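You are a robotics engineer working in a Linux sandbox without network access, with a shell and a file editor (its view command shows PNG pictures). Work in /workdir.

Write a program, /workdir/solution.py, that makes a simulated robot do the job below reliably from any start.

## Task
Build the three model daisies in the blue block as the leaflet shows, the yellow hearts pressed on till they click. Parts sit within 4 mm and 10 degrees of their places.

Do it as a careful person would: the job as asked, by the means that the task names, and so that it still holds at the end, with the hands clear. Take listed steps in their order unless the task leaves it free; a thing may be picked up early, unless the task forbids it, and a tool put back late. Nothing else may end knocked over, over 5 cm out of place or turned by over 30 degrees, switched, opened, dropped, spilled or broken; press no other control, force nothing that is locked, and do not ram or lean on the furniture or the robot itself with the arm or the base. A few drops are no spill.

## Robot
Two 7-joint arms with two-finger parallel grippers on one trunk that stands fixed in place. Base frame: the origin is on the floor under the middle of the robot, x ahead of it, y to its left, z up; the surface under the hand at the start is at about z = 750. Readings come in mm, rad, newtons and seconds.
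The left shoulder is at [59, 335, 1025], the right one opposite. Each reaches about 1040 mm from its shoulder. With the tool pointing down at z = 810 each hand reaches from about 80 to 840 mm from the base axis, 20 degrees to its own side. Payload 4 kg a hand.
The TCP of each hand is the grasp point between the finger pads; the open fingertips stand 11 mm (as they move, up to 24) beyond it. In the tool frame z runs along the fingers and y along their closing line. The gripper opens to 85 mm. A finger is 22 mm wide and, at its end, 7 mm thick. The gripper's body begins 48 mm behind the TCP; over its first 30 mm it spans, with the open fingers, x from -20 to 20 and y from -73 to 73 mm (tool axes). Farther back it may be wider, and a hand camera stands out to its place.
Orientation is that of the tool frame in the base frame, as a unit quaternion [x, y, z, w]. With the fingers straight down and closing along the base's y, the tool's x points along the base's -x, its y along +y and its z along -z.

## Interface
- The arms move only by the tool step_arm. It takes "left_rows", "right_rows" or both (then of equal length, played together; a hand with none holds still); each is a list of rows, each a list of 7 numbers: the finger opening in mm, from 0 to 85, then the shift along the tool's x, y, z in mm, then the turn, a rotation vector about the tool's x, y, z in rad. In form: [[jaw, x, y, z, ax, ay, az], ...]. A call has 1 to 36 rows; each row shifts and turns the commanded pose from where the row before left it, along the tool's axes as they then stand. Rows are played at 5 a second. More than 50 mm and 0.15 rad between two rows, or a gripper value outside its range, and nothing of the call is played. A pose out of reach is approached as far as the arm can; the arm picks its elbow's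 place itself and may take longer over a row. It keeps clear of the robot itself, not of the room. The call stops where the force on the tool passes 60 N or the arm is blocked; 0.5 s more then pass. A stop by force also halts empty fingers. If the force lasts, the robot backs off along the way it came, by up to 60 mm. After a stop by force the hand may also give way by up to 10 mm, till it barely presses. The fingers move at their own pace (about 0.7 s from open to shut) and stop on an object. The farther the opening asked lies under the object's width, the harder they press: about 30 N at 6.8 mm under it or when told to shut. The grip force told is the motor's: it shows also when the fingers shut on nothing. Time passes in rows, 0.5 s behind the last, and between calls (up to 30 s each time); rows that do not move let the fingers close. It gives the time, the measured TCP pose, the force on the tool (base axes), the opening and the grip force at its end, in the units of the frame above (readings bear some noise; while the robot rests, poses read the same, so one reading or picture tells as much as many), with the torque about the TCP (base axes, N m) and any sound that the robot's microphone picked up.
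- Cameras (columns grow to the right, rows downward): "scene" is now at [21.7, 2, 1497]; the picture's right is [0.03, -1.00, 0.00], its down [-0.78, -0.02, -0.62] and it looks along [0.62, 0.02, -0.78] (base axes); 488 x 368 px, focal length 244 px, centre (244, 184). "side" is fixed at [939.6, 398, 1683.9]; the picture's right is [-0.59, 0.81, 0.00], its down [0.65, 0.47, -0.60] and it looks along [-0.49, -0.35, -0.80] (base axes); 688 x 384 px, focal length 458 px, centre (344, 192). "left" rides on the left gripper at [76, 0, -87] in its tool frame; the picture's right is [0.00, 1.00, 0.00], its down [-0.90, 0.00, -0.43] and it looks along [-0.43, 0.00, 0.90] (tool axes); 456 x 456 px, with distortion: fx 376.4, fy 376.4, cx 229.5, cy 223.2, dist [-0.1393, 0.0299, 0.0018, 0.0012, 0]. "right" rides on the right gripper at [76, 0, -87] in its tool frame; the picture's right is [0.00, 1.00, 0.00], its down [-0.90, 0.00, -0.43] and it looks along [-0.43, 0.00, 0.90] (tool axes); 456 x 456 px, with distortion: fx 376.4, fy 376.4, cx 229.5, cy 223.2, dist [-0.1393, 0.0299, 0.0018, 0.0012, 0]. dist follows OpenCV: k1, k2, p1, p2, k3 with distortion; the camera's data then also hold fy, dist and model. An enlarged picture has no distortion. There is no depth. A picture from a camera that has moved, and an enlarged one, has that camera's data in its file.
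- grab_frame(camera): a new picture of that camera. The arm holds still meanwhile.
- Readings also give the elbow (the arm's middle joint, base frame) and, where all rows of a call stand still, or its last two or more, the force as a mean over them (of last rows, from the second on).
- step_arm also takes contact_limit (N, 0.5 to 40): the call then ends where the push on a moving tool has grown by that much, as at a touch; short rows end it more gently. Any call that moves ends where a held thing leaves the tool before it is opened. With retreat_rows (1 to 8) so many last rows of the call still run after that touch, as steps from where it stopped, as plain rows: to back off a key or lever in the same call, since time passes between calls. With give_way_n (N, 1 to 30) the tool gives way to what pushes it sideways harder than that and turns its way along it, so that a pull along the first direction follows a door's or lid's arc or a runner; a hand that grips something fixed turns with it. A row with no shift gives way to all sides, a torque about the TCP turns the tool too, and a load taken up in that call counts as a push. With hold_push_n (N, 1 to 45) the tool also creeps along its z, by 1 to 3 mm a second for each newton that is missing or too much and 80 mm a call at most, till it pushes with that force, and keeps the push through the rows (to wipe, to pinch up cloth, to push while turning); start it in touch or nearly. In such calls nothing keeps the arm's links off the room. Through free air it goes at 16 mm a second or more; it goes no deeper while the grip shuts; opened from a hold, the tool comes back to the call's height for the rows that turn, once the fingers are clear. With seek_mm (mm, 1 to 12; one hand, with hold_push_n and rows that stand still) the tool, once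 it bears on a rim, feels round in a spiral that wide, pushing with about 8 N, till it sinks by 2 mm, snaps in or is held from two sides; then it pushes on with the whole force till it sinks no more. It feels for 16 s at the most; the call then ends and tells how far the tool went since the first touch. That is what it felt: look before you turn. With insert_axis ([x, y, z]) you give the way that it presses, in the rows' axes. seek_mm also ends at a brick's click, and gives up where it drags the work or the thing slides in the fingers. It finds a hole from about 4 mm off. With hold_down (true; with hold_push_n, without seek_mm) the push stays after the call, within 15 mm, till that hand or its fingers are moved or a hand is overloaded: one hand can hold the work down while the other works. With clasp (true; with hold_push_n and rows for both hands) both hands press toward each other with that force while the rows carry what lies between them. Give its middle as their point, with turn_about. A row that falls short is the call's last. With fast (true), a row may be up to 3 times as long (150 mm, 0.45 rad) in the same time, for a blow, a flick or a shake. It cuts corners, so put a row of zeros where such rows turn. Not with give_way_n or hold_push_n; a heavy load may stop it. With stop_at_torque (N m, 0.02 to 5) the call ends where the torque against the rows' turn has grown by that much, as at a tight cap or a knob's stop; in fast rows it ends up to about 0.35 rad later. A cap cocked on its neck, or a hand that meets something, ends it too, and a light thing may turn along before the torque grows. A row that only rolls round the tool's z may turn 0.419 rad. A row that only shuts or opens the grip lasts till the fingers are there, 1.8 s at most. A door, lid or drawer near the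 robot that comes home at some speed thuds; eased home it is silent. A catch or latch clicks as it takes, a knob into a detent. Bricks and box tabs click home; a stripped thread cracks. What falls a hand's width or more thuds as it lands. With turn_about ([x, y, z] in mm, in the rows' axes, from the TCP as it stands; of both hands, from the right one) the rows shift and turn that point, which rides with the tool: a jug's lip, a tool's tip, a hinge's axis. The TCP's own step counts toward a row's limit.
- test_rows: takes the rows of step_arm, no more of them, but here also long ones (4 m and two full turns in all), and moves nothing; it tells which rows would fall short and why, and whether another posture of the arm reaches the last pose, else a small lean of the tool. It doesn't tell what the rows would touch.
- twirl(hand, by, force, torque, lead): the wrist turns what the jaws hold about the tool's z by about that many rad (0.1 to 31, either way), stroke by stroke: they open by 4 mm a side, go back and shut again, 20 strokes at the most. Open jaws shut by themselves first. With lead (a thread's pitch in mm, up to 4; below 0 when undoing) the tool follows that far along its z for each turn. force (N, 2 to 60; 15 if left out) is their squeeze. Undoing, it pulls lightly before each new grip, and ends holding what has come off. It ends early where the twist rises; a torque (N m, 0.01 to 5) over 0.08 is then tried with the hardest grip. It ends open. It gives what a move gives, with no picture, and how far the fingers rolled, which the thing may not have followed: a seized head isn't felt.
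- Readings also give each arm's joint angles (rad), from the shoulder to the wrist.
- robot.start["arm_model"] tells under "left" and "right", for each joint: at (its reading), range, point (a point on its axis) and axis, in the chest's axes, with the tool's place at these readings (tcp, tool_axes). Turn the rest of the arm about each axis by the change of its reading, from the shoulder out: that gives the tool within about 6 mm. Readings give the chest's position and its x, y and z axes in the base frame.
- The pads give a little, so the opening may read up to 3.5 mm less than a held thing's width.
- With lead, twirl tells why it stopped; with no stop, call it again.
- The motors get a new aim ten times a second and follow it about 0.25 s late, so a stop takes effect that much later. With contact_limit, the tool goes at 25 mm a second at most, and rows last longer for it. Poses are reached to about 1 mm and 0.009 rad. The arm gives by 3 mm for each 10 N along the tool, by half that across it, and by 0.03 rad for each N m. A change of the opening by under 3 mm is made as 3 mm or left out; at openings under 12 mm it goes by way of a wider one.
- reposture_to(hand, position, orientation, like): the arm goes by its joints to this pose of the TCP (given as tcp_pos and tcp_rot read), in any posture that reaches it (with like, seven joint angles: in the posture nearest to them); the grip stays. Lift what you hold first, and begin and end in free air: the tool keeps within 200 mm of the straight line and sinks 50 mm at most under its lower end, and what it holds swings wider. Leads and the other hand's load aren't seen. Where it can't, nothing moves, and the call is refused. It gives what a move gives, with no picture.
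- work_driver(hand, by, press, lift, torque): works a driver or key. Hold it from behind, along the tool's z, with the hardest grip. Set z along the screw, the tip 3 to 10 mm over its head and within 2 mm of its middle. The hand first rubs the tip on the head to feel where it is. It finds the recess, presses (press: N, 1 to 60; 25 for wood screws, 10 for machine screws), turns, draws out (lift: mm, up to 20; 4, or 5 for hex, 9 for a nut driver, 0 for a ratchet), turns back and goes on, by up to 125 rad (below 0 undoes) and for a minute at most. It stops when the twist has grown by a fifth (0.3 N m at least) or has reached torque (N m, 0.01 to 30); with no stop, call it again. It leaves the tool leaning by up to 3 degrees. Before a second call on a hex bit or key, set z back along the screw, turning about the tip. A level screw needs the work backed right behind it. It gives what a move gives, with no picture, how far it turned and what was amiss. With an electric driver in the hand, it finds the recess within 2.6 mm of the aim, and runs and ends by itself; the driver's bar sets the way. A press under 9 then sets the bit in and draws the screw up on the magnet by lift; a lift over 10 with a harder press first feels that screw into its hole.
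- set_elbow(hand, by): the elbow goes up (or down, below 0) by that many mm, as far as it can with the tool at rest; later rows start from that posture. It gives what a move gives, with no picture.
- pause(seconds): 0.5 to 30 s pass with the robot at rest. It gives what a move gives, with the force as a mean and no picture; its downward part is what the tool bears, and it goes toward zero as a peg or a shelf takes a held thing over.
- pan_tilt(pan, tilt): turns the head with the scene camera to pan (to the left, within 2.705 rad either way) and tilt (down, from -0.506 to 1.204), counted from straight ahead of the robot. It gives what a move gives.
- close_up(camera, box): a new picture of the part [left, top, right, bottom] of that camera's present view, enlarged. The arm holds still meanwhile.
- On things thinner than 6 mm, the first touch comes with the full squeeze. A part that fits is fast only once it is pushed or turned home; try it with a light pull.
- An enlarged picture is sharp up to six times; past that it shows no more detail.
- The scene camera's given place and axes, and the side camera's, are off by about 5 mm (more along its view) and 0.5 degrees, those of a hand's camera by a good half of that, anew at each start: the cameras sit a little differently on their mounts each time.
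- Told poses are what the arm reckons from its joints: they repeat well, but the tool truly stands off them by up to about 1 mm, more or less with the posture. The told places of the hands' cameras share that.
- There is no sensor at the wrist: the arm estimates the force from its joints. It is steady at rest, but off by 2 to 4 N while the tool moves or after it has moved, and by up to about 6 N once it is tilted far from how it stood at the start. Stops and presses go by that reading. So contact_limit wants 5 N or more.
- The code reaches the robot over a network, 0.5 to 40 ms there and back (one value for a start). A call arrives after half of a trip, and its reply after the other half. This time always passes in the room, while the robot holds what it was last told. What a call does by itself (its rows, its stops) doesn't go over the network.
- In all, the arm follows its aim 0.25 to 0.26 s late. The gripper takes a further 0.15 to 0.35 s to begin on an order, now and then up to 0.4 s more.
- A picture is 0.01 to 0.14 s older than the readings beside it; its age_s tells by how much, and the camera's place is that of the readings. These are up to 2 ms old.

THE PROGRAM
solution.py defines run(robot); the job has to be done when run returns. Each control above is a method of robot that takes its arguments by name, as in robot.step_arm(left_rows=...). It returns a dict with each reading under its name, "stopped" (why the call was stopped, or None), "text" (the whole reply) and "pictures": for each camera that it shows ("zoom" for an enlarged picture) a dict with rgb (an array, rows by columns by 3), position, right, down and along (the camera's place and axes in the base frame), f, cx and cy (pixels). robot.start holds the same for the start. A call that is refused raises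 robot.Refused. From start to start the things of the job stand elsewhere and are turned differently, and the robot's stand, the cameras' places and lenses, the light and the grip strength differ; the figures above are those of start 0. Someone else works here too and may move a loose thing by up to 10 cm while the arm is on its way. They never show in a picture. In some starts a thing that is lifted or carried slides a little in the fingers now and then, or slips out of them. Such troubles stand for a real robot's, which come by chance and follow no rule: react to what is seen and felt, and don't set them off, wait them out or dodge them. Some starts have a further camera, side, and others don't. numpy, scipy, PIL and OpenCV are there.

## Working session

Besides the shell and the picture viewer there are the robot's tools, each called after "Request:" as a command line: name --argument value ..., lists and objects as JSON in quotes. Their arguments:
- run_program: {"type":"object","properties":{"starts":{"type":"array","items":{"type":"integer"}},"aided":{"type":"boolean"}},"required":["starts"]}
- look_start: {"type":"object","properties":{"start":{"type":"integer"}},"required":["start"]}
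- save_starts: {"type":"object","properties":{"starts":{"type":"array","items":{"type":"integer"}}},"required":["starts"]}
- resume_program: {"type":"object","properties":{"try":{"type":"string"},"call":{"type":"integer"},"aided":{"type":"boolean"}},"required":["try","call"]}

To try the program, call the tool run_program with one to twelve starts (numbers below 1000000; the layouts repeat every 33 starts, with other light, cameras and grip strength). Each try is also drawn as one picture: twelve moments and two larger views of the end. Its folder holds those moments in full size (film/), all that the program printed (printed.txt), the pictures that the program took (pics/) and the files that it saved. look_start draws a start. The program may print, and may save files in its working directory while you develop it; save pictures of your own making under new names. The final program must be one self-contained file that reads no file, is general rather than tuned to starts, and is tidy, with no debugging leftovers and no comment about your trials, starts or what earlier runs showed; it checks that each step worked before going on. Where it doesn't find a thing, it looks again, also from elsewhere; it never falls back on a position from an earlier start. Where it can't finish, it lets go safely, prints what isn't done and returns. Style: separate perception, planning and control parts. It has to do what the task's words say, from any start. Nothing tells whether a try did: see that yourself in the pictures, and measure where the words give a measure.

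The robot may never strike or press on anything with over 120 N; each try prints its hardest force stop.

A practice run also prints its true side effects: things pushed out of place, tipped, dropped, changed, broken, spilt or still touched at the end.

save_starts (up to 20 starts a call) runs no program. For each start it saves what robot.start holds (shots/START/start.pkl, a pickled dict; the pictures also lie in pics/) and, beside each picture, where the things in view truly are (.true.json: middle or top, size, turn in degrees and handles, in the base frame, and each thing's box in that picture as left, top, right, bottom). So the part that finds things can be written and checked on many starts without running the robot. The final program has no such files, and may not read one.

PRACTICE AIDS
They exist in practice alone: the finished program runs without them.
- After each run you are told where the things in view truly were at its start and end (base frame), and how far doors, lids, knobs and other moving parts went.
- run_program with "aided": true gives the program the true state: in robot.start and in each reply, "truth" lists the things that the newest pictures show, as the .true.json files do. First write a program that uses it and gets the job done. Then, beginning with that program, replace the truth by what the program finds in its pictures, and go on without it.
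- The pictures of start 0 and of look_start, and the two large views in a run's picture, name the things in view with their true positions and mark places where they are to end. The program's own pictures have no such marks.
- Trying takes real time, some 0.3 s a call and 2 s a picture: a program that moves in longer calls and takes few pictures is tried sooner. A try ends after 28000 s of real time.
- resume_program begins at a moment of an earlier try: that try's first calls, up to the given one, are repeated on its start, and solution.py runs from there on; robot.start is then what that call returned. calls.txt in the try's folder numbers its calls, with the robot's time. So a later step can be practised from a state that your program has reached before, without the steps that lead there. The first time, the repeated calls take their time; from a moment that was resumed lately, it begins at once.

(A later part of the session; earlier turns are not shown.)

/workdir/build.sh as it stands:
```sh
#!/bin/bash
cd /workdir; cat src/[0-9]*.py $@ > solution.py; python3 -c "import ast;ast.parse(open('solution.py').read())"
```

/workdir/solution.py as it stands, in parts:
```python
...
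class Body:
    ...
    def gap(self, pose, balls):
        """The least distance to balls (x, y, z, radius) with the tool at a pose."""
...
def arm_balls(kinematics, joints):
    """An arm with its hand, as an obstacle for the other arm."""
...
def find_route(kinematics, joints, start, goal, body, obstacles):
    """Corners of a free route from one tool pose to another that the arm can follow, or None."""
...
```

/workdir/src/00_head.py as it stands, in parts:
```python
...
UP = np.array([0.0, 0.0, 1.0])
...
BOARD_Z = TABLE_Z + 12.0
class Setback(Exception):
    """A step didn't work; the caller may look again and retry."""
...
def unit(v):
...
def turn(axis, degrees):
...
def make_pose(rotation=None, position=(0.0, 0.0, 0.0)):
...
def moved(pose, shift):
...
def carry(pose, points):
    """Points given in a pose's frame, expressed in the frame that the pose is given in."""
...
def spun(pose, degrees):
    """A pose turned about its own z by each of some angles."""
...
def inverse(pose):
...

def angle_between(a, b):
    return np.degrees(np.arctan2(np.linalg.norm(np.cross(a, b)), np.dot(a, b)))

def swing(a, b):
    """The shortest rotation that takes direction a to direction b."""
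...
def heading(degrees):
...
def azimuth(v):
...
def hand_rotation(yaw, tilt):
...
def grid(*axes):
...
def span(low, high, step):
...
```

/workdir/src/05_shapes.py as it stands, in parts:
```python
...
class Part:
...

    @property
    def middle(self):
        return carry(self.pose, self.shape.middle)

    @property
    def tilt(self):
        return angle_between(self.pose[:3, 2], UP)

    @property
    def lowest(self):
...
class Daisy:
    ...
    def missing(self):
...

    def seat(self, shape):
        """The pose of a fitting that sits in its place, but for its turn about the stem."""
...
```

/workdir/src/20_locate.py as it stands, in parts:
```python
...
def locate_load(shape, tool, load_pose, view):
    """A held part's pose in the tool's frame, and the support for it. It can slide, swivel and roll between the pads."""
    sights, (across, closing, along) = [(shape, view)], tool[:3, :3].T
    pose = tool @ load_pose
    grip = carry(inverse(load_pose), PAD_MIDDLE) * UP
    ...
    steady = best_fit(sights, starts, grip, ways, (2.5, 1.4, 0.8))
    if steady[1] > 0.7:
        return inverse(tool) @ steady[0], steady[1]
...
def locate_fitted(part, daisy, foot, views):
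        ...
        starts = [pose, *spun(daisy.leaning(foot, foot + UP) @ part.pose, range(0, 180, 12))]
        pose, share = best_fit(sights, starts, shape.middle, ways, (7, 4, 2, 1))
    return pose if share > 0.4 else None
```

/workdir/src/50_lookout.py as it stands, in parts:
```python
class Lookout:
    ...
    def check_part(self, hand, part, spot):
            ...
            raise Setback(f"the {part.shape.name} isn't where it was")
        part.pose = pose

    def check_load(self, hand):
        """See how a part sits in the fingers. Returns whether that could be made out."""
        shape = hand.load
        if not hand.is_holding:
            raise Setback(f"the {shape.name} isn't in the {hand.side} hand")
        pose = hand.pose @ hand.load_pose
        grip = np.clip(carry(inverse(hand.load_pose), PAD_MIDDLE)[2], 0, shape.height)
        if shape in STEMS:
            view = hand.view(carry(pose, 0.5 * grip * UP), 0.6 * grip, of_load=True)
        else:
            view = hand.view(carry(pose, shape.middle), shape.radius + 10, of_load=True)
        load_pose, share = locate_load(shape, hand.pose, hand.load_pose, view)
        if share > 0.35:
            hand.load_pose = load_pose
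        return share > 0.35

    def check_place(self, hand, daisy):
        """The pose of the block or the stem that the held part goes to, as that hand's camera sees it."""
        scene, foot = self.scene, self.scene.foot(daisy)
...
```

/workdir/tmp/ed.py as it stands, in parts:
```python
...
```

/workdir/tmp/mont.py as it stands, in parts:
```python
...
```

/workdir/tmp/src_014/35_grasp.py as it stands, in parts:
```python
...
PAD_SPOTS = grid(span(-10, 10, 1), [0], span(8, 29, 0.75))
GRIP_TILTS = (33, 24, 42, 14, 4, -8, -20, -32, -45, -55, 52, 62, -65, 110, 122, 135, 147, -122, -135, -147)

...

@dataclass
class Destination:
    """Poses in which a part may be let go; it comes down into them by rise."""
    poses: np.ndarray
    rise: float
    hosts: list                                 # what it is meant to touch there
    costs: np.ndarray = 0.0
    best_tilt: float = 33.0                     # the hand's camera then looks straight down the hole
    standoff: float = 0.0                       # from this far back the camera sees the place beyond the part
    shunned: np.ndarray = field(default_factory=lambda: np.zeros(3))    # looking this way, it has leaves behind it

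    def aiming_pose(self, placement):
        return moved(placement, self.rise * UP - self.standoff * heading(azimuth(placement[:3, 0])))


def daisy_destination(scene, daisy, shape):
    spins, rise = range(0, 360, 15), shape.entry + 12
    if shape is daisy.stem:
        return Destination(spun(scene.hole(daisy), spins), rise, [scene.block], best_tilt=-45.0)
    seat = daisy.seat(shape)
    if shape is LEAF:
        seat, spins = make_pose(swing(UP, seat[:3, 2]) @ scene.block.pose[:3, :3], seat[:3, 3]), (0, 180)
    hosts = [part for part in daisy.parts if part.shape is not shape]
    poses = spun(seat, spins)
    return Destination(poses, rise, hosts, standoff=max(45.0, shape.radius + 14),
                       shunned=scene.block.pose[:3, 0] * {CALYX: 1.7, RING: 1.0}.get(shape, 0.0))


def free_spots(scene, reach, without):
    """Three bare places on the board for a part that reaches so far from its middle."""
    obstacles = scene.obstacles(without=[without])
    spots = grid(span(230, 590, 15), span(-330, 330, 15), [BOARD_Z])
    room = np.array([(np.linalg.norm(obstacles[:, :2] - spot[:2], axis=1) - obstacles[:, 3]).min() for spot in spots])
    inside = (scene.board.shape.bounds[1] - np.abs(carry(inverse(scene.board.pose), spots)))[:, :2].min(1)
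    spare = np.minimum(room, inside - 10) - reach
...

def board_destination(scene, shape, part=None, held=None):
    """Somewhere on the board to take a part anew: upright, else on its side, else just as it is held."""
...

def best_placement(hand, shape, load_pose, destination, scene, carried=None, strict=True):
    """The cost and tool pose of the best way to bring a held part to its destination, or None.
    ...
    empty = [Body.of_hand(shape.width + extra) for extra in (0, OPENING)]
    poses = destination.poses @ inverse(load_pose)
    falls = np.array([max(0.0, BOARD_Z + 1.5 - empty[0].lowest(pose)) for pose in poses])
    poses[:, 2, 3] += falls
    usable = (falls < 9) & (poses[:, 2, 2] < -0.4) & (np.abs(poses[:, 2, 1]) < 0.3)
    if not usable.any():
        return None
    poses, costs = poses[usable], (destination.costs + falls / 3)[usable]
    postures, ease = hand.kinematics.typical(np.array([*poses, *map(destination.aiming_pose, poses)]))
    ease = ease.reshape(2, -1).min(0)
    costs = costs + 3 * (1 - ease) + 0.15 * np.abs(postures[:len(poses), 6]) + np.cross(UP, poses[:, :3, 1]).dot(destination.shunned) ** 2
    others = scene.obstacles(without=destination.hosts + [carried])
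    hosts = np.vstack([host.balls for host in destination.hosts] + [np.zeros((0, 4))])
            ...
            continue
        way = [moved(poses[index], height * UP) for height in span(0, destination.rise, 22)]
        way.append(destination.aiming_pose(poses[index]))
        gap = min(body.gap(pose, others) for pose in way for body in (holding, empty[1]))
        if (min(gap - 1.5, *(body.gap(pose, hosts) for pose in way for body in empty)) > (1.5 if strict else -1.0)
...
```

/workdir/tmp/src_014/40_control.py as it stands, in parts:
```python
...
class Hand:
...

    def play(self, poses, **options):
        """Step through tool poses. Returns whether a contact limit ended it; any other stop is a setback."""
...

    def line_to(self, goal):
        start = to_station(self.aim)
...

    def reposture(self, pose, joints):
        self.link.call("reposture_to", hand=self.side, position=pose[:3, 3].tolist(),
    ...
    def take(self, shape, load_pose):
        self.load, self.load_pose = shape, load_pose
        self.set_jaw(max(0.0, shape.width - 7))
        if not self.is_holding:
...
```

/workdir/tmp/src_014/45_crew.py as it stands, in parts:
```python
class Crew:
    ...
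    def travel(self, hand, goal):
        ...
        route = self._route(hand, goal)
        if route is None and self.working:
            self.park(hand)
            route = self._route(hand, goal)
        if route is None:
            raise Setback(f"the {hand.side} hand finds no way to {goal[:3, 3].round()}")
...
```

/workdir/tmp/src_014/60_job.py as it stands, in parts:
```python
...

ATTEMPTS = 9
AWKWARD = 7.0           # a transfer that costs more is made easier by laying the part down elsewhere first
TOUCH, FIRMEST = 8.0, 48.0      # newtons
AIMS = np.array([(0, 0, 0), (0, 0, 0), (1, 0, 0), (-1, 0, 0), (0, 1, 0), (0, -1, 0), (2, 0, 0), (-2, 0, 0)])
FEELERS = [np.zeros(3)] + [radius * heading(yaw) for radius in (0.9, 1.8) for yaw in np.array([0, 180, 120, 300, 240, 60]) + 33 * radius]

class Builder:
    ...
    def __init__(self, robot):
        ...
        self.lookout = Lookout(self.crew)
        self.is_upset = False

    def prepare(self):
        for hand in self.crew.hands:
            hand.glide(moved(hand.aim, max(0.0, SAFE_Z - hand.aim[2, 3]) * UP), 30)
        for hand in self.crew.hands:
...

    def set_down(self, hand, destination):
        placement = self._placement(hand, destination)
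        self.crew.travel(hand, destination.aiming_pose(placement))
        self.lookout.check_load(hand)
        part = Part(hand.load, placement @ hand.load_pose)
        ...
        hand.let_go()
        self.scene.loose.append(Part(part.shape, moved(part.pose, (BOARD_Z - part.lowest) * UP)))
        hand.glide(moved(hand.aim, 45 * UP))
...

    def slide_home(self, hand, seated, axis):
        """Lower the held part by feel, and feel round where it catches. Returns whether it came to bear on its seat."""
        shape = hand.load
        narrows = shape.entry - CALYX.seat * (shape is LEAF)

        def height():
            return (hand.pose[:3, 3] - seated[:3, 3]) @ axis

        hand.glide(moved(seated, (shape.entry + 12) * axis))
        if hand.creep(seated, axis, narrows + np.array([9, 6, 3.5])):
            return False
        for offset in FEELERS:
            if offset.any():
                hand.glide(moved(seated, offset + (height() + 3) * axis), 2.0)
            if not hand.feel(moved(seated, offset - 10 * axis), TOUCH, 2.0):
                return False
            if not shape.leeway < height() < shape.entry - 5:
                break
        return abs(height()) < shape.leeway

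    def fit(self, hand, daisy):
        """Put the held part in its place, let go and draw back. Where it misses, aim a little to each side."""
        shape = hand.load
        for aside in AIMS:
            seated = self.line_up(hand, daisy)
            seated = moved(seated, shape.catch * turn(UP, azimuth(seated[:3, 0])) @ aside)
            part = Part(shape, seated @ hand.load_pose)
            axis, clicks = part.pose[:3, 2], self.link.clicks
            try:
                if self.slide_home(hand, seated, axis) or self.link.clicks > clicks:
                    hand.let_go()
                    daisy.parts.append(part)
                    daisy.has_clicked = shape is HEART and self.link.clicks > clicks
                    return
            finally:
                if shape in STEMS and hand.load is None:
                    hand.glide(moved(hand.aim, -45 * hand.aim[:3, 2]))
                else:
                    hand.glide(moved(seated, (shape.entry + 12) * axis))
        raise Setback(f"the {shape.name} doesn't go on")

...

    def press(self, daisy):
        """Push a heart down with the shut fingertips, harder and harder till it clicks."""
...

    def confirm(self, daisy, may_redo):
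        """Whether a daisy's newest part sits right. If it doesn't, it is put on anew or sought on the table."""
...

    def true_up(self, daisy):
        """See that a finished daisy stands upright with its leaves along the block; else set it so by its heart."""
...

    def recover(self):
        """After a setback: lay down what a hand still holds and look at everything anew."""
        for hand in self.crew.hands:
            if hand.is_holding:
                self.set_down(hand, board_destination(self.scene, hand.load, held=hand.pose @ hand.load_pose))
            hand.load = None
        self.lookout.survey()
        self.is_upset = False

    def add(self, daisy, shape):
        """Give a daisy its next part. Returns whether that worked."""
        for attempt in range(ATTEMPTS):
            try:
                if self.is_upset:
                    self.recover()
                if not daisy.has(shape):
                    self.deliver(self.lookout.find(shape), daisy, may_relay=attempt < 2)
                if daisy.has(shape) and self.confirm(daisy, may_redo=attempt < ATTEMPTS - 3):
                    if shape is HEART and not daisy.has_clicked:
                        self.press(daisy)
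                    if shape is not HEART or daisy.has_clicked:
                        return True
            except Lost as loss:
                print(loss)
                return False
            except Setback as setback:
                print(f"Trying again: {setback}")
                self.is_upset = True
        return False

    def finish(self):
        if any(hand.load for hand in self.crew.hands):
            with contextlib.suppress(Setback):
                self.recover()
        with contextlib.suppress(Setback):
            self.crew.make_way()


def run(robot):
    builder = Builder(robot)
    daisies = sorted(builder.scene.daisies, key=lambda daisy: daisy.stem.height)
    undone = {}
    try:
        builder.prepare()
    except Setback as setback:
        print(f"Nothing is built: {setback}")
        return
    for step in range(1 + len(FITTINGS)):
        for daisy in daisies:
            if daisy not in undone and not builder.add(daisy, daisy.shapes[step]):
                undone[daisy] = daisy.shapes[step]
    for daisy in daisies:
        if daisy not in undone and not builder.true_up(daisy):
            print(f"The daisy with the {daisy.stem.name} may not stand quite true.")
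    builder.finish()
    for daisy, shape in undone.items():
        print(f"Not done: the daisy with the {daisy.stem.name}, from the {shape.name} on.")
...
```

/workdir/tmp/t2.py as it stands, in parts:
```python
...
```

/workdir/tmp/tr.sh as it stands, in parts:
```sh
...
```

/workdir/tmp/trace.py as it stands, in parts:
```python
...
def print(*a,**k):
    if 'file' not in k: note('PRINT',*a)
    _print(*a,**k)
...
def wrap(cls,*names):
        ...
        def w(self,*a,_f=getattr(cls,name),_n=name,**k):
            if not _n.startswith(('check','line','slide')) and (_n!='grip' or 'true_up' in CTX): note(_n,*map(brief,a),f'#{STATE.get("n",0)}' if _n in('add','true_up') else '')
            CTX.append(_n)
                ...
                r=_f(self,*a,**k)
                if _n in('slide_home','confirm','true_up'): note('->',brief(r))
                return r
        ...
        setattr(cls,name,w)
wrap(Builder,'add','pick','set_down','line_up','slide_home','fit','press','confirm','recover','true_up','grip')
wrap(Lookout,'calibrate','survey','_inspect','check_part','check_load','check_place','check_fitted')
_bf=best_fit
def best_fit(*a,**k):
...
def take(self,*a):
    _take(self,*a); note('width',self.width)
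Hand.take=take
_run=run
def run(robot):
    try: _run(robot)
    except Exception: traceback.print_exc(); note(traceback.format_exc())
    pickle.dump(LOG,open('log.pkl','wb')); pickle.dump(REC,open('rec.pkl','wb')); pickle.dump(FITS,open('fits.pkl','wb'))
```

```bash
cd /workdir && cat > tmp/e1.py <<'E'
exec(open('/workdir/tmp/ed.py').read())
rep('35_grasp','''GRIP_TILTS = (33, 24, 42, 14, 4, -8, -20, -32, -45, -55, 52, 62, -65, 110, 122, 135, 147, -122, -135, -147)''',
'''AWKWARD = 7.0           # a transfer that costs more is made easier by laying the part down elsewhere first
GRIP_TILTS = (4, 14, 24, 33, 42, 52, 62, 76, 90, 110, 122, 135, 147,
              -8, -20, -32, -45, -55, -65, -78, -90, -110, -122, -135, -147)''')
sub('35_grasp','@dataclass\nclass Destination','def free_spots','''@dataclass
class Destination:
    """Poses in which a part may be let go; it comes down into them by rise."""
    poses: np.ndarray
    rise: float
    hosts: list                                 # what it is meant to touch there
    best_tilt: float = 33.0                     # the hand's camera then looks straight down the hole
    clearance: float = 0.0                      # from this far back the part no longer hides its place
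    shunned: np.ndarray = field(default_factory=lambda: np.zeros(3))    # looking this way, it has leaves behind it

    def options(self, load_pose):
        """The poses that suit a part held in this way, and their costs."""
        return self.poses, np.zeros(len(self.poses))

    def aiming_pose(self, placement, load_pose):
        """The tool pose from which the camera sees the place at a slant, beyond the part."""
        forward = heading(azimuth(placement[:3, 0]))
        camera_ahead = forward @ placement[:3, :3] @ (CAMERA_MOUNT - load_pose)[:3, 3]
        back = max(self.clearance, 45.0, camera_ahead + 42) if self.clearance and camera_ahead < 55 else self.clearance
        return moved(placement, self.rise * UP - back * forward)


def daisy_destination(scene, daisy, shape):
    poses = spun(scene.place(daisy, shape), range(0, 360, 15 if shape.is_round else 180))
    if shape is daisy.stem:
        return Destination(poses, shape.entry + 12, [scene.block], best_tilt=-45.0)
    return Destination(poses, shape.entry + 12, [part for part in daisy.parts if part.shape is not shape],
                       clearance=shape.radius + 14,
                       shunned=scene.block.pose[:3, 0] * {CALYX: 1.7, RING: 1.0}.get(shape, 0.0))


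''')
rep('35_grasp','inside = (scene.board.shape.bounds[1] -','inside = (BOARD.bounds[1] -')
rep('35_grasp','''def free_spots(scene, reach, without):''','''def free_spots(scene, reach):''')
rep('35_grasp','''    obstacles = scene.obstacles(without=[without])
    spots''','''    obstacles = scene.obstacles()
    spots''')
sub('35_grasp','def board_destination','def best_placement','''def on_board(shape, rotation, spot):
    """The pose of a part that touches the board with its middle over a spot."""
    lowest = ((shape.points - shape.middle) @ rotation[2]).min()
    return make_pose(rotation, spot - lowest * UP - rotation @ shape.middle)


def settled(part):
    """How a part will come to rest when it is let go on the board: upright, on its side, or else upside down."""
    shape, axis = part.shape, part.pose[:3, 2]
    is_on_side = shape in STEMS or shape in (CALYX, HEART) and shape.topple <= part.tilt < 110
    rest = heading(azimuth(axis)) if is_on_side else UP if part.tilt < shape.topple else -UP
    return Part(shape, on_board(shape, swing(axis, rest) @ part.pose[:3, :3], np.r_[part.middle[:2], BOARD_Z]))


class BareSpots(Destination):
    """Free places on the board to take a part anew. Worth gives the cost of its lying there in some way."""

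    def __init__(self, scene, shape, worth=None):
        super().__init__(np.zeros((0, 4, 4)), 25.0, [])
        self.shape, self.spots = shape, free_spots(scene, max(shape.radius, shape.height / 4))
        self.worth, self.known = worth or (lambda part: part.tilt ** 2 / 1000), {}

    def _leans(self, load_pose):
        """The part's rotations, with their costs, at the best few leans of the hand for each way to come to rest."""
        body, found = Body.of_hand(self.shape.width), collections.defaultdict(list)
        for lean in range(-57, 64, 3):
            tool = make_pose(hand_rotation(0, lean))
            part = Part(self.shape, tool @ load_pose)
            rest, fall = settled(part).tilt, part.lowest + 1.5 - body.lowest(tool)
            if fall < 9:
                cost = abs(part.tilt - rest) / 8 + max(0.0, fall) / 3 + max(0, abs(lean) - 40) / 10
                found[round(rest)].append((cost, lean, part.pose[:3, :3]))
        return [(cost, rotation) for ways in found.values() for cost, _, rotation in sorted(ways)[:4:3]]

    def options(self, load_pose):
        poses, costs = [], []
        for (cost, rotation), yaw, rank in itertools.product(self._leans(load_pose), range(0, 360, 30), range(3)):
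            pose = on_board(self.shape, turn(UP, yaw) @ rotation, self.spots[rank])
            part = settled(Part(self.shape, pose))
            is_flat = abs(part.tilt - 90) > 45
            bearing = azimuth(part.pose[:3, 0]) % 180 * (not self.shape.is_round) if is_flat else azimuth(pose[:3, 2])
            key = (rank, round(part.tilt), round(bearing / 30) % 12)
            if key not in self.known:
                self.known[key] = self.worth(part) if is_flat or rank < 2 else np.inf
            poses.append(pose)
            costs.append(cost + 0.7 * rank + self.known[key])
        return np.reshape(poses, (-1, 4, 4)), np.array(costs)


''')
rep('35_grasp','''    poses = destination.poses @ inverse(load_pose)
    falls''','''    poses, costs = destination.options(load_pose)
    poses = poses @ inverse(load_pose)
    falls''')
rep('35_grasp','''    usable = (falls < 9) & (poses[:, 2, 2] < -0.4) & (np.abs(poses[:, 2, 1]) < 0.3)''','''    usable = (falls < 9) & (poses[:, 2, 2] < -0.4) & (np.abs(poses[:, 2, 1]) < 0.3) & np.isfinite(costs)''')
rep('35_grasp','''    poses, costs = poses[usable], (destination.costs + falls / 3)[usable]
    postures, ease = hand.kinematics.typical(np.array([*poses, *map(destination.aiming_pose, poses)]))
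    ease = ease.reshape(2, -1).min(0)
    costs = costs + 3 * (1 - ease) + 0.15 * np.abs(postures[:len(poses), 6]) + np.cross(UP, poses[:, :3, 1]).dot(destination.shunned) ** 2
''','''    poses, costs = poses[usable], costs[usable]
    aiming_poses = [destination.aiming_pose(pose, load_pose) for pose in poses]
    postures, ease = hand.kinematics.typical(np.array([*poses, *aiming_poses]))
    ease = ease.reshape(2, -1).min(0)
    costs = (costs + 3 * (1 - ease) + 0.15 * np.abs(postures[:len(poses), 6])
             + np.cross(UP, poses[:, :3, 1]).dot(destination.shunned) ** 2)
''')
rep('35_grasp','''        way = [moved(poses[index], height * UP) for height in span(0, destination.rise, 22)]
        way.append(destination.aiming_pose(poses[index]))
''','''        way = [moved(poses[index], height * UP) for height in span(0, destination.rise, 22)] + [aiming_poses[index]]
''')
s=open('/workdir/src/35_grasp.py').read().rstrip('\n')+'''


def plan_delivery(hands, part, destination, scene):
    """The next transfer of a part and where it ends: at the destination, or at a better place to take it from."""
    direct = plan_transfer(hands, part, destination, scene)
    if part not in scene.loose or direct and direct.cost < AWKWARD:
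        return direct, destination
    later = copy.copy(scene)
    later.loose = [other for other in scene.loose if other is not part]

    def worth(resting):
        onward = plan_transfer(hands, resting, destination, later)
        if onward:
            return onward.cost if direct is None or onward.cost < direct.cost - 3 else np.inf
        return 25.0 if direct is None and resting.tilt < part.tilt - 45 else np.inf

    spots = BareSpots(later, part.shape, worth)
    relay = plan_transfer(hands, part, spots, scene)
    return (relay, spots) if relay else (direct, destination)


'''
open('/workdir/src/35_grasp.py','w').write(s)
E
python3 tmp/e1.py; cat > tmp/t4.py <<'E'
exec(open('/workdir/tmp/off.py').read())
def tl(x): u=x.load_pose[:3,2]; return np.degrees(np.arctan2(u[0],-u[2]))
def chain(sc,hands,part,daisy,n=4):
    out=[]
    for k in range(n):
        t=time.time(); dest=daisy_destination(sc,daisy,part.shape); tr,d=plan_delivery(hands,part,dest,sc)
        if tr is None: out.append('NONE'); break
        out.append(f'{tr.hand.side[0]} c{tr.cost:.1f} t{tl(tr):.0f} {time.time()-t:.0f}s')
        if d is dest: break
        pl=best_placement(tr.hand,part.shape,tr.load_pose,d,sc,part,strict=False)[1]
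        rel=Part(part.shape,pl@tr.load_pose); new=settled(rel); sc.loose.remove(part); sc.loose.append(new); part=new
        out.append(f'-> rel {rel.tilt:.0f} rest {new.tilt:.0f} at {new.middle[:2].round()} lean {angle_between(pl[:3,2],-UP):.0f}')
    return ' '.join(out)
if __name__=='__main__':
  for name,st in (('014_start6',6),('014_start9',9),('014_start4',4)):
    R=Run(name); hands=parked(st)
    for shape,n in ((LEAF,1),(CALYX,2),(HEART,4)):
        sc=run_scene(R,30); build_to(sc,n); sc.loose=[p for p in sc.loose if p.shape in FITTINGS[n-1:]]
        for p in [p for p in sc.loose if p.shape is shape]:
            if p.tilt<45 and shape is not LEAF and p.lowest>755: continue
            for d in (sc.daisies[2:] if p.tilt<45 else sc.daisies):
                s2=copy.copy(sc); s2.loose=list(sc.loose)
                print(st,shape.name,p.middle.round(),round(p.tilt),d.stem.name[:4],chain(s2,hands,p,d),flush=True)
E
python3 tmp/t4.py
```

```text
6 leaf pair [524. 372. 769.] 0 medi r c1.5 t33 0s
6 leaf pair [283. 277. 769.] 0 medi l c4.9 t33 11s -> rel 0 rest 0 at [470. 270.] lean 33 r c1.6 t33 0s
6 leaf pair [300. 171. 769.] 0 medi r c1.8 t33 0s
6 calyx [416. 490. 755.] 0 medi l c2.2 t33 0s
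6 heart [ 280. -324.  760.] 90 shor l c11.9 t76 12s -> rel 91 rest 90 at [395. -60.] lean 15 l c5.3 t62 0s
6 heart [ 280. -324.  760.] 90 tall l c11.9 t76 10s -> rel 91 rest 90 at [395. -60.] lean 15 l c5.3 t62 0s
6 heart [ 280. -324.  760.] 90 medi r c12.3 t76 11s -> rel 91 rest 90 at [395. -60.] lean 15 r c5.3 t62 0s
9 leaf pair [439. 158. 769.] 0 medi r c1.8 t33 0s
9 leaf pair [443. 258. 769.] 0 medi r c1.6 t33 0s
9 leaf pair [502. 166. 769.] 0 medi r c2.4 t33 0s
9 calyx [238.  51. 758.] 90 shor l c3.2 t42 0s
9 calyx [238.  51. 758.] 90 tall l c1.7 t42 0s
9 calyx [238.  51. 758.] 90 medi l c1.9 t42 0s
4 leaf pair [586. 135. 769.] 0 medi l c5.1 t4 14s -> rel 1 rest 0 at [515. 135.] lean 3 r c1.7 t33 0s
4 leaf pair [427. 103. 769.] 0 medi r c1.7 t33 0s
4 leaf pair [326.  29. 769.] 0 medi r c1.7 t33 0s
4 calyx [421. 281. 755.] 0 medi l c2.2 t33 1s
4 heart [ 379. -467.  758.] 180 shor r c18.1 t147 8s -> rel 108 rest 90 at [425.  -0.] lean 39 l c5.3 t62 0s
4 heart [ 379. -467.  758.] 180 tall r c18.1 t147 7s -> rel 108 rest 90 at [425.  -0.] lean 39 l c5.3 t62 0s
4 heart [ 379. -467.  758.] 180 medi r c18.3 t147 7s -> rel 108 rest 90 at [425.  -0.] lean 39 l c5.5 t62 0s
```

```bash
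cd /workdir && cat > tmp/e1.py <<'E'
exec(open('/workdir/tmp/ed.py').read())
# ---- control
sub('40_control','''    @property
    def is_holding''','''    @property
    def lag''','''    @property
    def is_holding(self):
        if self.load is None:
            return False
        if self.load.is_soft:
            return self._reading("gripper_force") > 0.4
        return self.jaw + 1.5 < self.width < self.load.width + 2.5

''')
sub('40_control','    def play(self','    def line_to','''    def _step(self, poses, options):
        rows = []
        for pose in poses:
            step = inverse(self.aim) @ pose
            rows.append([self.jaw, *step[:3, 3].tolist(), *Rotation.from_matrix(step[:3, :3]).as_rotvec().tolist()])
            self.aim = pose
        return self.link.call("step_arm", **{f"{self.side}_rows": rows}, **options)["stopped"]

    def play(self, poses, **options):
        """Step through tool poses. Returns whether a contact limit ended it; any other stop is a setback.

        The gripper may take a lightly held part for lost when it isn't, so such a stop doesn't end the move.
        """
        restarts = 3 if self.load and self.load.is_soft else 0
        while poses:
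            start, batch = self.aim, poses[:36]
            stopped, played = self._step(batch, options), len(batch)
            if stopped and "as much as was asked" in stopped:
                way = unit(self.aim[:3, 3] - start[:3, 3])
                self.aim = moved(self.aim, way * (way @ (self.pose[:3, 3] - self.aim[:3, 3])))
                return True
            if stopped:
                self.aim, restarts = self.pose, restarts - 1
                if restarts < 0 or "left the tool" not in stopped:
                    raise Setback(f"the {self.side} hand {stopped}")
                played = np.argmin([separation(self.aim, pose) for pose in batch])
            poses = poses[played:]
        return False

''')
sub('40_control','''    @property
    def lag''','    def _step','''    @property
    def lag(self):
        return separation(self.aim, self.pose)

''')
rep('00_head','''def angle_between(a, b):''','''def separation(a, b):
    """How far two poses are apart, a turn counting as at a lever of 150 mm."""
    step = inverse(a) @ b
    return max(np.linalg.norm(step[:3, 3]), 150 * Rotation.from_matrix(step[:3, :3]).magnitude())


def angle_between(a, b):''')
rep('40_control','''    def reposture(self''','''    def raise_elbow(self):
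        self.link.call("set_elbow", hand=self.side, by=200)
        self.aim = self.pose

    def reposture(self''')
rep('40_control','self.set_jaw(max(0.0, shape.width - 7))','self.set_jaw(max(0.0, shape.width - (2 if shape.is_soft else 7)))')
rep('45_crew','''        if route is None and self.working:
            self.park(hand)
            route = self._route(hand, goal)
''','''        for change_posture in (hand.raise_elbow, lambda: self.park(hand)):
            if route is None and self.working:
                change_posture()
                route = self._route(hand, goal)
''')
# ---- perception
rep('20_locate','''    sights, (across, closing, along) = [(shape, view)], tool[:3, :3].T
''','''    sights, (across, closing, along) = [(HELD_RING if shape is RING else shape, view)], tool[:3, :3].T
''')
rep('20_locate','''    if steady[1] > 0.7:''','''    if steady[1] > 0.7 or shape.is_soft:''')
rep('20_locate','''        pose, share = best_fit(sights, starts, shape.middle, ways, (7, 4, 2, 1))
    return pose if share > 0.4 else None''','''        pose, share = best_fit(sights, starts, shape.middle, ways, (7, 4, 2, 1))
    way = carry(pose, shape.middle) - foot
    return pose if share > (0.45 if shape.ragged else 0.6) and np.linalg.norm(way[:2]) < 4 + LEAN * way[2] else None''')
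sub('50_lookout','    def check_load','    def check_place','''    def check_load(self, hand):
        """See how a part sits in the fingers. Returns whether that could be made out; a lost part is a setback."""
        shape, pose = hand.load, hand.pose @ hand.load_pose
        grip = np.clip(carry(inverse(hand.load_pose), PAD_MIDDLE)[2], 0, shape.height)
        if shape in STEMS:
            view = hand.view(carry(pose, 0.5 * grip * UP), 0.6 * grip, of_load=True)
        else:
            view = hand.view(carry(pose, shape.middle), shape.radius + 10, of_load=True)
        load_pose, share = locate_load(shape, hand.pose, hand.load_pose, view)
        if share > 0.35 and (hand.is_holding or shape.is_soft):
            hand.load_pose = load_pose
            return True
        if not hand.is_holding:
            hand.let_go()
            raise Setback(f"the {shape.name} isn't in the {hand.side} hand")
        return False

''')
s=open('/workdir/src/50_lookout.py').read().rstrip('\n')+'''

    def is_loose(self, shape):
        """Whether a part that was thought to be on a daisy lies about."""
        for by_hands in (False, True):
            self.survey(by_hands)
            if self.scene.surplus(shape) > 0:
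                return True
        return False

    def check_next(self, daisy):
        """After a mishap, see whether the part that was meant for a daisy went on all the same."""
        daisy.parts.append(Part(daisy.missing[0], self.scene.place(daisy, daisy.missing[0])))
        if self.check_fitted(daisy, daisy.parts[-1]) is None:
            daisy.parts.pop()


'''
open('/workdir/src/50_lookout.py','w').write(s)
# ---- job
sub('60_job','ATTEMPTS = 9','TOUCH,','''TURNS = 14              # a daisy is given up after so many tries without getting further
''')
rep('60_job','''FEELERS = [np.zeros(3)] + [radius * heading(yaw) for radius in (0.9, 1.8) for yaw in np.array([0, 180, 120, 300, 240, 60]) + 33 * radius]''',
'''FEELERS = [np.zeros(3)] + [radius * heading(yaw + 33 * radius) for radius, yaw in grid((0.9, 1.8), (0, 180, 90, 270))]''')
rep('60_job','''        self.is_upset = False

    def prepare''','''        self.is_upset = False
        self.redone = collections.Counter()
        self.doubts = []

    def prepare''')
rep('60_job','''    def set_down(self, hand, destination):
        placement = self._placement(hand, destination)
        self.crew.travel(hand, destination.aiming_pose(placement))
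''','''    def set_down(self, hand, spots):
        placement = self._placement(hand, spots)
        self.crew.travel(hand, spots.aiming_pose(placement, hand.load_pose))
''')
rep('60_job','''self.scene.loose.append(Part(part.shape, moved(part.pose, (BOARD_Z - part.lowest) * UP)))''','''self.scene.loose.append(settled(part))''')
rep('60_job','''destination.aiming_pose(placement))''','''destination.aiming_pose(placement, hand.load_pose))''')
sub('60_job','    def slide_home','    def press','''    def slide_home(self, hand, seated, axis):
        """Lower the held part by feel, and feel round where it catches. Returns whether it is on its place.

        A light grip can't feel the seat: there the camera has to show that the part came down undisturbed.
        """
        shape = hand.load
        narrows = shape.entry - CALYX.seat * (shape is LEAF)

        def height():
            return (hand.pose[:3, 3] - seated[:3, 3]) @ axis

        hand.glide(moved(seated, (shape.entry + 12) * axis))
        if hand.creep(seated, axis, narrows + np.array([9, 6, 3.5])):
            return False
        for offset in FEELERS:
            if offset.any():
                hand.glide(moved(seated, offset + (height() + 3) * axis), 2.0)
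            if not hand.feel(moved(seated, offset - (1.5 if shape.is_soft else 10) * axis), TOUCH, 2.0):
                return shape.is_soft and self.lookout.check_load(hand)
            if not shape.leeway < height() < shape.entry - 5:
                return abs(height()) < shape.leeway
        return shape in FITTINGS

    def fit(self, hand, daisy):
        """Put the held part in its place, let go and draw back. Where it misses, aim a little to each side."""
        shape, daisy.is_in_doubt = hand.load, True
        for aside in AIMS:
            seated = self.line_up(hand, daisy)
            seated = moved(seated, shape.catch * turn(UP, azimuth(seated[:3, 0])) @ aside)
            part = Part(shape, seated @ hand.load_pose)
            axis, clicks = part.pose[:3, 2], self.link.clicks
            try:
                if self.slide_home(hand, seated, axis) or self.link.clicks > clicks:
                    hand.let_go()
                    daisy.parts.append(part)
                    return
            finally:
                daisy.has_clicked = shape is HEART and self.link.clicks > clicks
                if shape in STEMS and hand.load is None:
                    hand.glide(moved(hand.aim, -45 * hand.aim[:3, 2]))
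                else:
                    hand.glide(moved(seated, (shape.entry + 12) * axis))
        raise Setback(f"the {shape.name} doesn't go on")

    def deliver(self, part, daisy):
        """Bring a part to its daisy, or, where it lies badly for that, to a better place on the board."""
        destination = daisy_destination(self.scene, daisy, part.shape)
        transfer, goal = plan_delivery(self.crew.hands, part, destination, self.scene)
        if transfer is None:
            self.lookout.misses.append(part.middle)
            raise Setback(f"there is no way to take the {part.shape.name}")
        self.pick(part, transfer)
        if goal is destination:
            self.fit(transfer.hand, daisy)
        else:
            self.set_down(transfer.hand, goal)

''')
sub('60_job','    def confirm','    def true_up','''    def confirm(self, daisy):
        """See that a daisy's newest part sits right. If it doesn't, it is put on anew or sought on the table."""
        part = daisy.parts[-1]
        pose = self.lookout.check_fitted(daisy, part)
        if pose is None and not daisy.has_clicked and self.lookout.is_loose(part.shape):
            return self.scene.remove(part)
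        too_high = pose is not None and (pose - part.pose)[2, 3] > 4 and not daisy.has_clicked
        askew = pose is not None and part.shape is LEAF and abs(self.scene.leaf_turn(pose)) > 6
        if (too_high or askew) and self.redone[daisy, part.shape] < 2:
            self.redone[daisy, part.shape] += 1
            return self.deliver(Part(part.shape, pose), daisy)
        if pose is None or too_high:
            self.doubts.append(f"The {part.shape.name} of the daisy with the {daisy.stem.name} may not sit right.")
        elif part.shape is LEAF:
            part.pose = moved(pose, (part.pose - pose)[2, 3] * UP)
        daisy.is_in_doubt = False

''')
sub('60_job','    def recover','    def finish','''    def recover(self):
        """After a setback: lay down what a hand still holds and look at everything anew."""
        for hand in self.crew.hands:
            if hand.load:
                with contextlib.suppress(Setback):
                    self.lookout.check_load(hand)
            if hand.load:
                self.set_down(hand, BareSpots(self.scene, hand.load))
        self.lookout.survey()
        for daisy in self.scene.daisies:
            if daisy.is_in_doubt and daisy.missing:
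                self.lookout.check_next(daisy)
        self.is_upset = False

    def advance(self, daisy):
        """Take the next step that a daisy needs."""
        if self.is_upset:
            self.recover()
        elif daisy.is_in_doubt and daisy.parts:
            self.confirm(daisy)
        elif daisy.missing:
            daisy.is_in_doubt = False
            self.deliver(self.lookout.find(daisy.missing[0]), daisy)
        else:
            self.press(daisy)

    def build(self):
        """Do each of the leaflet's steps for all daisies before the next, the shortest daisy first."""
        waiting = sorted(self.scene.daisies, key=lambda daisy: daisy.stem.height)
        turns = collections.Counter()
        while waiting:
            daisy = min(waiting, key=lambda daisy: (not daisy.is_in_doubt, min(len(daisy.parts), len(FITTINGS))))
            turns[daisy, len(daisy.parts)] += not self.is_upset or 0.3
            try:
                self.advance(daisy)
            except Lost as loss:
                print(loss)
                turns[daisy, len(daisy.parts)] += TURNS
            except Setback as setback:
                print(f"Trying again: {setback}")
                self.is_upset = True
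            if daisy.is_done or turns[daisy, len(daisy.parts)] > TURNS:
                waiting.remove(daisy)

''')
rep('05_shapes','''    def seat(self, shape):''','''    @property
    def is_done(self):
        return self.has_clicked and not self.missing and not self.is_in_doubt

    def seat(self, shape):''')
sub('60_job','def run(robot)',None,'''def run(robot):
    builder = Builder(robot)
    try:
        builder.prepare()
    except Setback as setback:
        print(f"Nothing is built: {setback}")
        return
    builder.build()
    for daisy in builder.scene.daisies:
        if not daisy.is_done:
            step = f"from the {daisy.missing[0].name} on" if daisy.missing else "whose heart hasn't clicked"
            builder.doubts.append(f"Not done: the daisy with the {daisy.stem.name}, {step}.")
        elif not builder.true_up(daisy):
            builder.doubts.append(f"The daisy with the {daisy.stem.name} may not stand quite true.")
    builder.finish()
    print("\\n".join(builder.doubts) or "All three daisies are built.")
''')
E
python3 tmp/e1.py; cat > tmp/t3.py <<'E'
exec(open('/workdir/tmp/off.py').read())
import collections
S=collections.defaultdict(list)
for name in ('014_start0','014_start16','014_start4','014_start9','014_start14','014_start6'):
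    R=Run(name)
    for f in R.fits:
        if f['name']=='locate_fitted': S[f['shape'].split()[-1]].append(round(float(f['shares'][-1]),2))
for k,v in S.items(): print(k,sorted(v))
R=Run('014_start0'); sc=run_scene(R,30); build_to(sc,5); sc.loose=[]; hands=parked(0)
for d in sc.daisies:
  for h in hands:
    yaws = azimuth(sc.block.pose[:3, 0]) + grid((90, 270), range(-55, 56, 22)).sum(1)
    print(d.stem.name,h.side,[[round(y%360) for p,y in viewpoints(h,d.parts[1].middle,s,190,sc.obstacles(),yaws)] for s in (50,40,60)])
E
python3 tmp/t3.py; tmp/tr.sh 014_start0 800 | tail -22
```

```text
stem [0.7, 0.71, 0.74, 0.79, 0.8, 0.8, 0.83, 0.84, 0.84, 0.85, 0.86, 0.86, 0.87, 0.87, 0.89, 0.89, 0.9, 0.92]
pair [0.59, 0.72, 0.72, 0.73, 0.73, 0.75, 0.75, 0.75, 0.75, 0.75, 0.76, 0.76, 0.76, 0.78, 0.78, 0.78, 0.8, 0.8, 0.82]
calyx [0.71, 0.79, 0.8, 0.83, 0.83, 0.84, 0.86, 0.86, 0.86, 0.87, 0.87, 0.89, 0.9, 0.91]
ring [0.53, 0.74, 0.77, 0.81, 0.82, 0.84, 0.86, 0.87, 0.88, 0.89, 0.92, 0.92, 0.97]
heart [0.7, 0.79, 0.83, 0.87, 0.9, 0.91, 0.91, 0.91, 0.91, 0.92, 0.92, 0.92, 0.93, 0.93, 0.93, 0.93, 0.93, 0.94, 0.94, 0.94, 0.94, 0.94, 0.94, 0.94, 0.94, 0.94, 0.94, 0.94, 0.94, 0.94]
short stem left [[235, 305, 327], [235, 305, 327, 213], [305, 349, 235]]
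short stem right [[327], [327], [349, 327]]
tall stem left [[33, 11, 349, 55, 305, 327, 235], [33, 11, 55, 349, 305, 235, 327], [33, 11, 349, 305, 55, 235]]
tall stem right [[327, 349, 11, 55, 305, 33, 125], [327, 349, 11, 55, 305, 125, 33], [349, 327, 11, 55, 305, 125]]
medium stem left [[33, 55], [33, 55], [11, 33]]
medium stem right [[55, 125, 33], [125, 55, 33], [55, 11, 125]]
1060.5 load s 0.98 d [-0.2 -0.2 -0.] turn 0.1 tilt 0.2 | err [-0.7 0. 1.] t0 [102]
1060.5 fit left tall 
1067.3 load s 0.98 d [-0. 0. 0.] turn 0.0 tilt 2.1 | err [0.7 -0.4 0.9] t2 [103]
1067.3 stem s 0.67 d [0.3 -0.4 -0.] turn 0.2 tilt 2.4 [104]
1074.5 feel TOUCH off [1. -0.9 11.3] F [-0.4 -1.4 1.]
1077.5 confirm tall 
1092.7 fitted s 0.93 d [-0.3 -0.8 -0.9] turn 2.2 tilt 0.7 | err [-0.2 -0. -1.6] t2 [105]
1092.7 press tall 
1105.2 push [0.6 -0.8 5.8] F [0. 1. 7.5]
1106.7 TEXT ['heard: snap']
1106.7 push [1.8 -0.8 8.7] F [-0.7 0.7 10.9]
1108.8 true_up short #558
1129.9 fitted s 0.94 d [-0.9 0.2 -1.9] turn 2.1 tilt 1.6 | err [-0.2 0.5 -1.4] t0 [106]
1129.9 true_up medium #566
1149.4 fitted s 0.94 d [-0. -0. -1.6] turn 1.7 tilt 1.7 | err [-0.7 0.4 -1.1] t0 [107]
1149.4 true_up tall #572
1170.2 fitted s 0.92 d [-0.4 0.4 -2.2] turn 2.4 tilt 0.4 | err [0.5 0.4 -1.8] t2 [108]
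1170.2 grip heart@[602.5 19.4 976.3] left cost 3.0 tilt 33 38.00 
1178.3 relocate s 0.99 d [0.1 -0.1 0.] turn 0.0 tilt 2.2 | err [0.6 0.3 0.3] t2 [109]
1184.5 width 20.9
1211.7 fitted s 0.93 d [-0. 1. -2.] turn 2.3 tilt 2.3 | err [-0.5 -0.1 -1.5] t0 [110]
1219.1 PRINT All three daisies are built.
```

```bash
cd /workdir && sed -i 's/share > (0.45 if shape.ragged else 0.6) and/share > 0.6 and/' src/20_locate.py; python3 tmp/t2.py 014_start0 1107 1150 | cut -c1-120; grep -n "fitted" runs/014_start0/trace.txt | tail -8 | cut -c1-150
```

```text
1108.8 l press 8 [ 607.9   16.8 1033.9] z [ 0.14 -0.1  -0.98] F [-0.8 -0.4 -1.1]
1113.0 l check_fitted 17 [ 350.2  548.5 1089.6] z [-0. -0. -1.] F [-1.2  0.6 -0.1]
1114.1 l check_fitted 3 [ 350.3  548.3 1089.7] z [-0. -0. -1.] F [-1.2  0.7  0. ]
1115.4 l check_fitted 4 [ 349.2  548.4 1092.5] z [-0. -0. -1.] F [-0.2  0.9 -0.2]
1120.7 l check_fitted 22 [ 569.1   83.2 1002.2] z [ 0.48  0.32 -0.82] F [-2.1  1.6 -1.9]
1129.9 l check_fitted 39 [ 577.8  128.7 1002.2] z [ 0.33 -0.48 -0.81] F [ 0.7 -1.1  1.7]
1135.0 l check_fitted 21 [ 348.7  548.8 1093.8] z [ 0.  0. -1.] F [-0.9  0.8 -0.3]
1140.3 r check_fitted 22 [ 568.2  -42.5 1036.3] z [ 0.48 -0.32 -0.81] F [ 1.1  2.1 -1.5]
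1149.4 r check_fitted 39 [ 576.5  -87.2 1037.2] z [ 0.33  0.47 -0.82] F [ 1.2  0.7 -0.5]
1120.7 check_fitted 
221: 903.7       locate_fitted s 0.77 d [-0.8  0.4 -0.5] turn 2.5 tilt 0.5 | err [-0.5  0.2 -0.2] ttilt 2 [87]
236: 960.8       locate_fitted s 0.94 d [ 0.4  0.7 -0.9] turn 1.2 tilt 1.2 | err [ 0.7  0.3 -1.4] ttilt 0 [93]
256:1032.9       locate_fitted s 0.92 d [-0.9 -0.3 -1.6] turn 2.4 tilt 2.0 | err [-0.7  0.4 -1.1] ttilt 0 [99]
271:1092.7       locate_fitted s 0.93 d [-0.3 -0.8 -0.9] turn 2.2 tilt 0.7 | err [-0.2 -0.  -1.6] ttilt 2 [105]
278:1129.9     locate_fitted s 0.94 d [-0.9  0.2 -1.9] turn 2.1 tilt 1.6 | err [-0.2  0.5 -1.4] ttilt 0 [106]
281:1149.4     locate_fitted s 0.94 d [-0.  -0.  -1.6] turn 1.7 tilt 1.7 | err [-0.7  0.4 -1.1] ttilt 0 [107]
284:1170.2     locate_fitted s 0.92 d [-0.4  0.4 -2.2] turn 2.4 tilt 0.4 | err [ 0.5  0.4 -1.8] ttilt 2 [108]
288:1211.7     locate_fitted s 0.93 d [-0.  1. -2.] turn 2.3 tilt 2.3 | err [-0.5 -0.1 -1.5] ttilt 0 [110]
```

```bash
cd /workdir && grep -n -A12 "def true_up" runs/014_start0/solution.py | cut -c1-150; grep -n "true_up" runs/014_start0/trace.txt; sed -n 275,279p runs/014_start0/trace.txt | cut -c1-120
```

```text
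1925:    def true_up(self, daisy):
1926-        """See that a finished daisy stands upright with its leaves along the block; else set it so by its heart."""
1927-        leaf, heart = daisy.parts[1], daisy.parts[-1]
1928-        for attempt in range(5):
1929-            with contextlib.suppress(Setback):
1930-                poses = [self.lookout.check_fitted(daisy, part) for part in (leaf, heart)]
1931-                if poses[0] is not None:
1932-                    leaf.pose = spun(leaf.pose, [self.scene.leaf_turn(poses[0]) - self.scene.leaf_turn(leaf.pose)])[0]
1933-                aside = np.linalg.norm((heart.middle - self.scene.foot(daisy))[:2])
1934-                is_true = aside < 3.2 and abs(self.scene.leaf_turn(leaf.pose)) < 6
1935-                if is_true or attempt == 4:
1936-                    return is_true
1937-                transfer, change = plan_truing(self.crew.hands, daisy, self.scene)
277:1108.8 true_up short #558
280:1129.9 true_up medium #566
283:1149.4 true_up tall #572
1106.7     TEXT ['heard: snap']
1106.7     push [ 1.8 -0.8  8.7] F [-0.7  0.7 10.9]
1108.8 true_up short #558
1129.9     locate_fitted s 0.94 d [-0.9  0.2 -1.9] turn 2.1 tilt 1.6 | err [-0.2  0.5 -1.4] ttilt 0 [106]
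1129.9   -> True
```

```bash
cd /workdir && cat > tmp/t3.py <<'E'
exec(open('/workdir/tmp/off.py').read())
R=Run('014_start0'); sc=run_scene(R,30); build_to(sc,5); sc.loose=[]; hands=parked(0)
for d in sc.daisies:
  for h,o in (hands,hands[::-1]):
    obs=np.vstack([sc.obstacles(),arm_balls(o.kinematics,o.joints)])
    yaws = azimuth(sc.block.pose[:3, 0]) + grid((90, 270), range(-55, 56, 22)).sum(1)
    print(d.stem.name,h.side,[(round(y%360),p[:3,3].round(),round(h.body.gap(p,obs)),find_route(h.kinematics,h.joints,h.aim,p,h.body,obs) is not None) for p,y in list(viewpoints(h,d.parts[1].middle,50,190,obs,yaws))[:2]])
for f in R.fits:
    if f['shape']=='leaf pair' and f['name']=='locate_fitted': print(f['before'][:3,3],f['after'][:3,3])
E
python3 tmp/t3.py; sed -n '/def check_fitted/,/return None/p' runs/014_start0/solution.py | diff - <(sed -n '/def check_fitted/,/return None/p' src/50_lookout.py)
```

```text
short stem left [(235, array([613., 127., 931.]), 31, True), (305, array([576., 127., 931.]), 31, True)]
short stem right [(327, array([567., 118., 931.]), 31, True)]
tall stem left [(33, array([ 567.,    2., 1001.]), 31, True), (11, array([ 562.,   14., 1001.]), 31, True)]
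tall stem right [(327, array([ 567.,   38., 1001.]), 31, True), (349, array([ 562.,   26., 1001.]), 31, True)]
medium stem left [(33, array([567., -78., 966.]), 31, True), (55, array([575., -87., 966.]), 31, True)]
medium stem right [(55, array([575., -87., 966.]), 31, True), (125, array([613., -87., 966.]), 31, True)]
[594.74  99.9  828.5 ] [594.76 100.57 826.87]
[595.57 -59.36 863.5 ] [594.92 -59.57 862.33]
[595.4  -59.23 863.5 ] [595.02 -59.08 862.04]
[598.1   18.87 898.44] [598.54  19.68 897.15]
```

```bash
cd /workdir && cat > tmp/e1.py <<'E'
exec(open('/workdir/tmp/ed.py').read())
rep('60_job','''TURNS = 14              # a daisy is given up after so many tries without getting further''','''TURNS = 24              # a daisy is given up after so many steps that get it no further''')
rep('60_job','''+= not self.is_upset or 0.3''','''+= 1''')
rep('60_job','''        too_high = pose is not None and (pose - part.pose)[2, 3] > 4 and not daisy.has_clicked
''','''        rise = 0.0 if pose is None else (pose - self.scene.place(daisy, part.shape))[2, 3]
        too_high = rise > 4 and not daisy.has_clicked
''')
rep('60_job','''            return self.deliver(Part(part.shape, pose), daisy)''','''            part.pose = pose
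            return self.deliver(part, daisy)''')
rep('60_job','''moved(pose, (part.pose - pose)[2, 3] * UP)''','''moved(pose, -rise * UP)''')
s=open('/workdir/tmp/trace.py').read()
s=s.replace("wrap(Builder,'add','pick'","wrap(Builder,'deliver','pick'").replace("if _n in('add','true_up')","if _n in('deliver','true_up')").replace("if _n in('slide_home','confirm','true_up')","if _n in('slide_home','true_up')")
s=s.replace("'check_fitted')\n","'check_fitted','find','is_loose')\nwrap(Hand,'raise_elbow')\n").replace("_n.startswith(('check','line','slide'))","_n.startswith(('check','line','slide','find','confirm','fit'))")
s=s.replace("_run=run\n","""def _sinit(self,m): Exception.__init__(self,m); note('SETBACK',m)
Setback.__init__=_sinit
_park=Crew.park
def park(self,h):
    if h.load: note('PARK WITH LOAD')
    _park(self,h)
Crew.park=park
_run=run
""").replace("if 'file' not in k: note('PRINT',*a)","if 'file' not in k and not str(a[0]).startswith('Trying'): note('PRINT',*a)")
s=s.replace("note('width',self.width)","note('width',self.width,self._reading('gripper_force'))")
s=s.replace("    pickle.dump(LOG,","    pickle.dump(STATE.get('scene'),open('/dev/null','wb')); pickle.dump(LOG,").replace("pickle.dump(STATE.get('scene'),open('/dev/null','wb')); ","")
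open('/workdir/tmp/trace.py','w').write(s)
E
python3 tmp/e1.py; cat > tmp/t5.py <<'E'
__name__='x'; exec(open('/workdir/tmp/t4.py').read())
R=Run('014_start0'); hands=parked(0)
for k,shape in enumerate(STEMS):
  for yaw in (0,50,100,200):
    sc=run_scene(R,30); sc.loose=[p for p in sc.loose if p.shape is not shape]
    # on collar and foot
    tilt=np.degrees(np.arctan2(2.5,shape.height-82)); 
    p=Part(shape,on_board(shape,turn(UP,yaw)@turn((0,1,0),90-tilt),np.array([470,-170,BOARD_Z]))); sc.loose=[q for q in sc.loose if np.linalg.norm(q.middle-p.middle)>110]+[p]
    print(shape.name,yaw,chain(sc,hands,p,sc.daisies[k]),flush=True)
E
python3 tmp/t5.py
```

```text
short stem 0 r c4.8 t-55 0s
short stem 50 l c4.0 t-45 0s
short stem 100 r c4.1 t-45 0s
short stem 200 l c4.5 t-55 0s
tall stem 0 r c5.5 t-55 0s
tall stem 50 l c5.4 t-55 0s
tall stem 100 r c5.4 t-55 0s
tall stem 200 l c5.4 t-55 0s
medium stem 0 r c10.3 t62 4s -> rel 89 rest 90 at [ 455. -165.] lean 27 r c4.5 t-45 0s
medium stem 50 l c4.9 t-45 0s
medium stem 100 r c5.0 t-45 0s
medium stem 200 l c12.2 t42 4s -> rel 81 rest 90 at [ 455. -165.] lean 39 l c4.5 t-45 0s
```

```bash
cd /workdir && ./build.sh tmp/trace.py && python3 -m pyflakes solution.py 2>/dev/null | head; python3 -c "import ast;ast.parse(open('solution.py').read())"
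```

```text
(no output)
```

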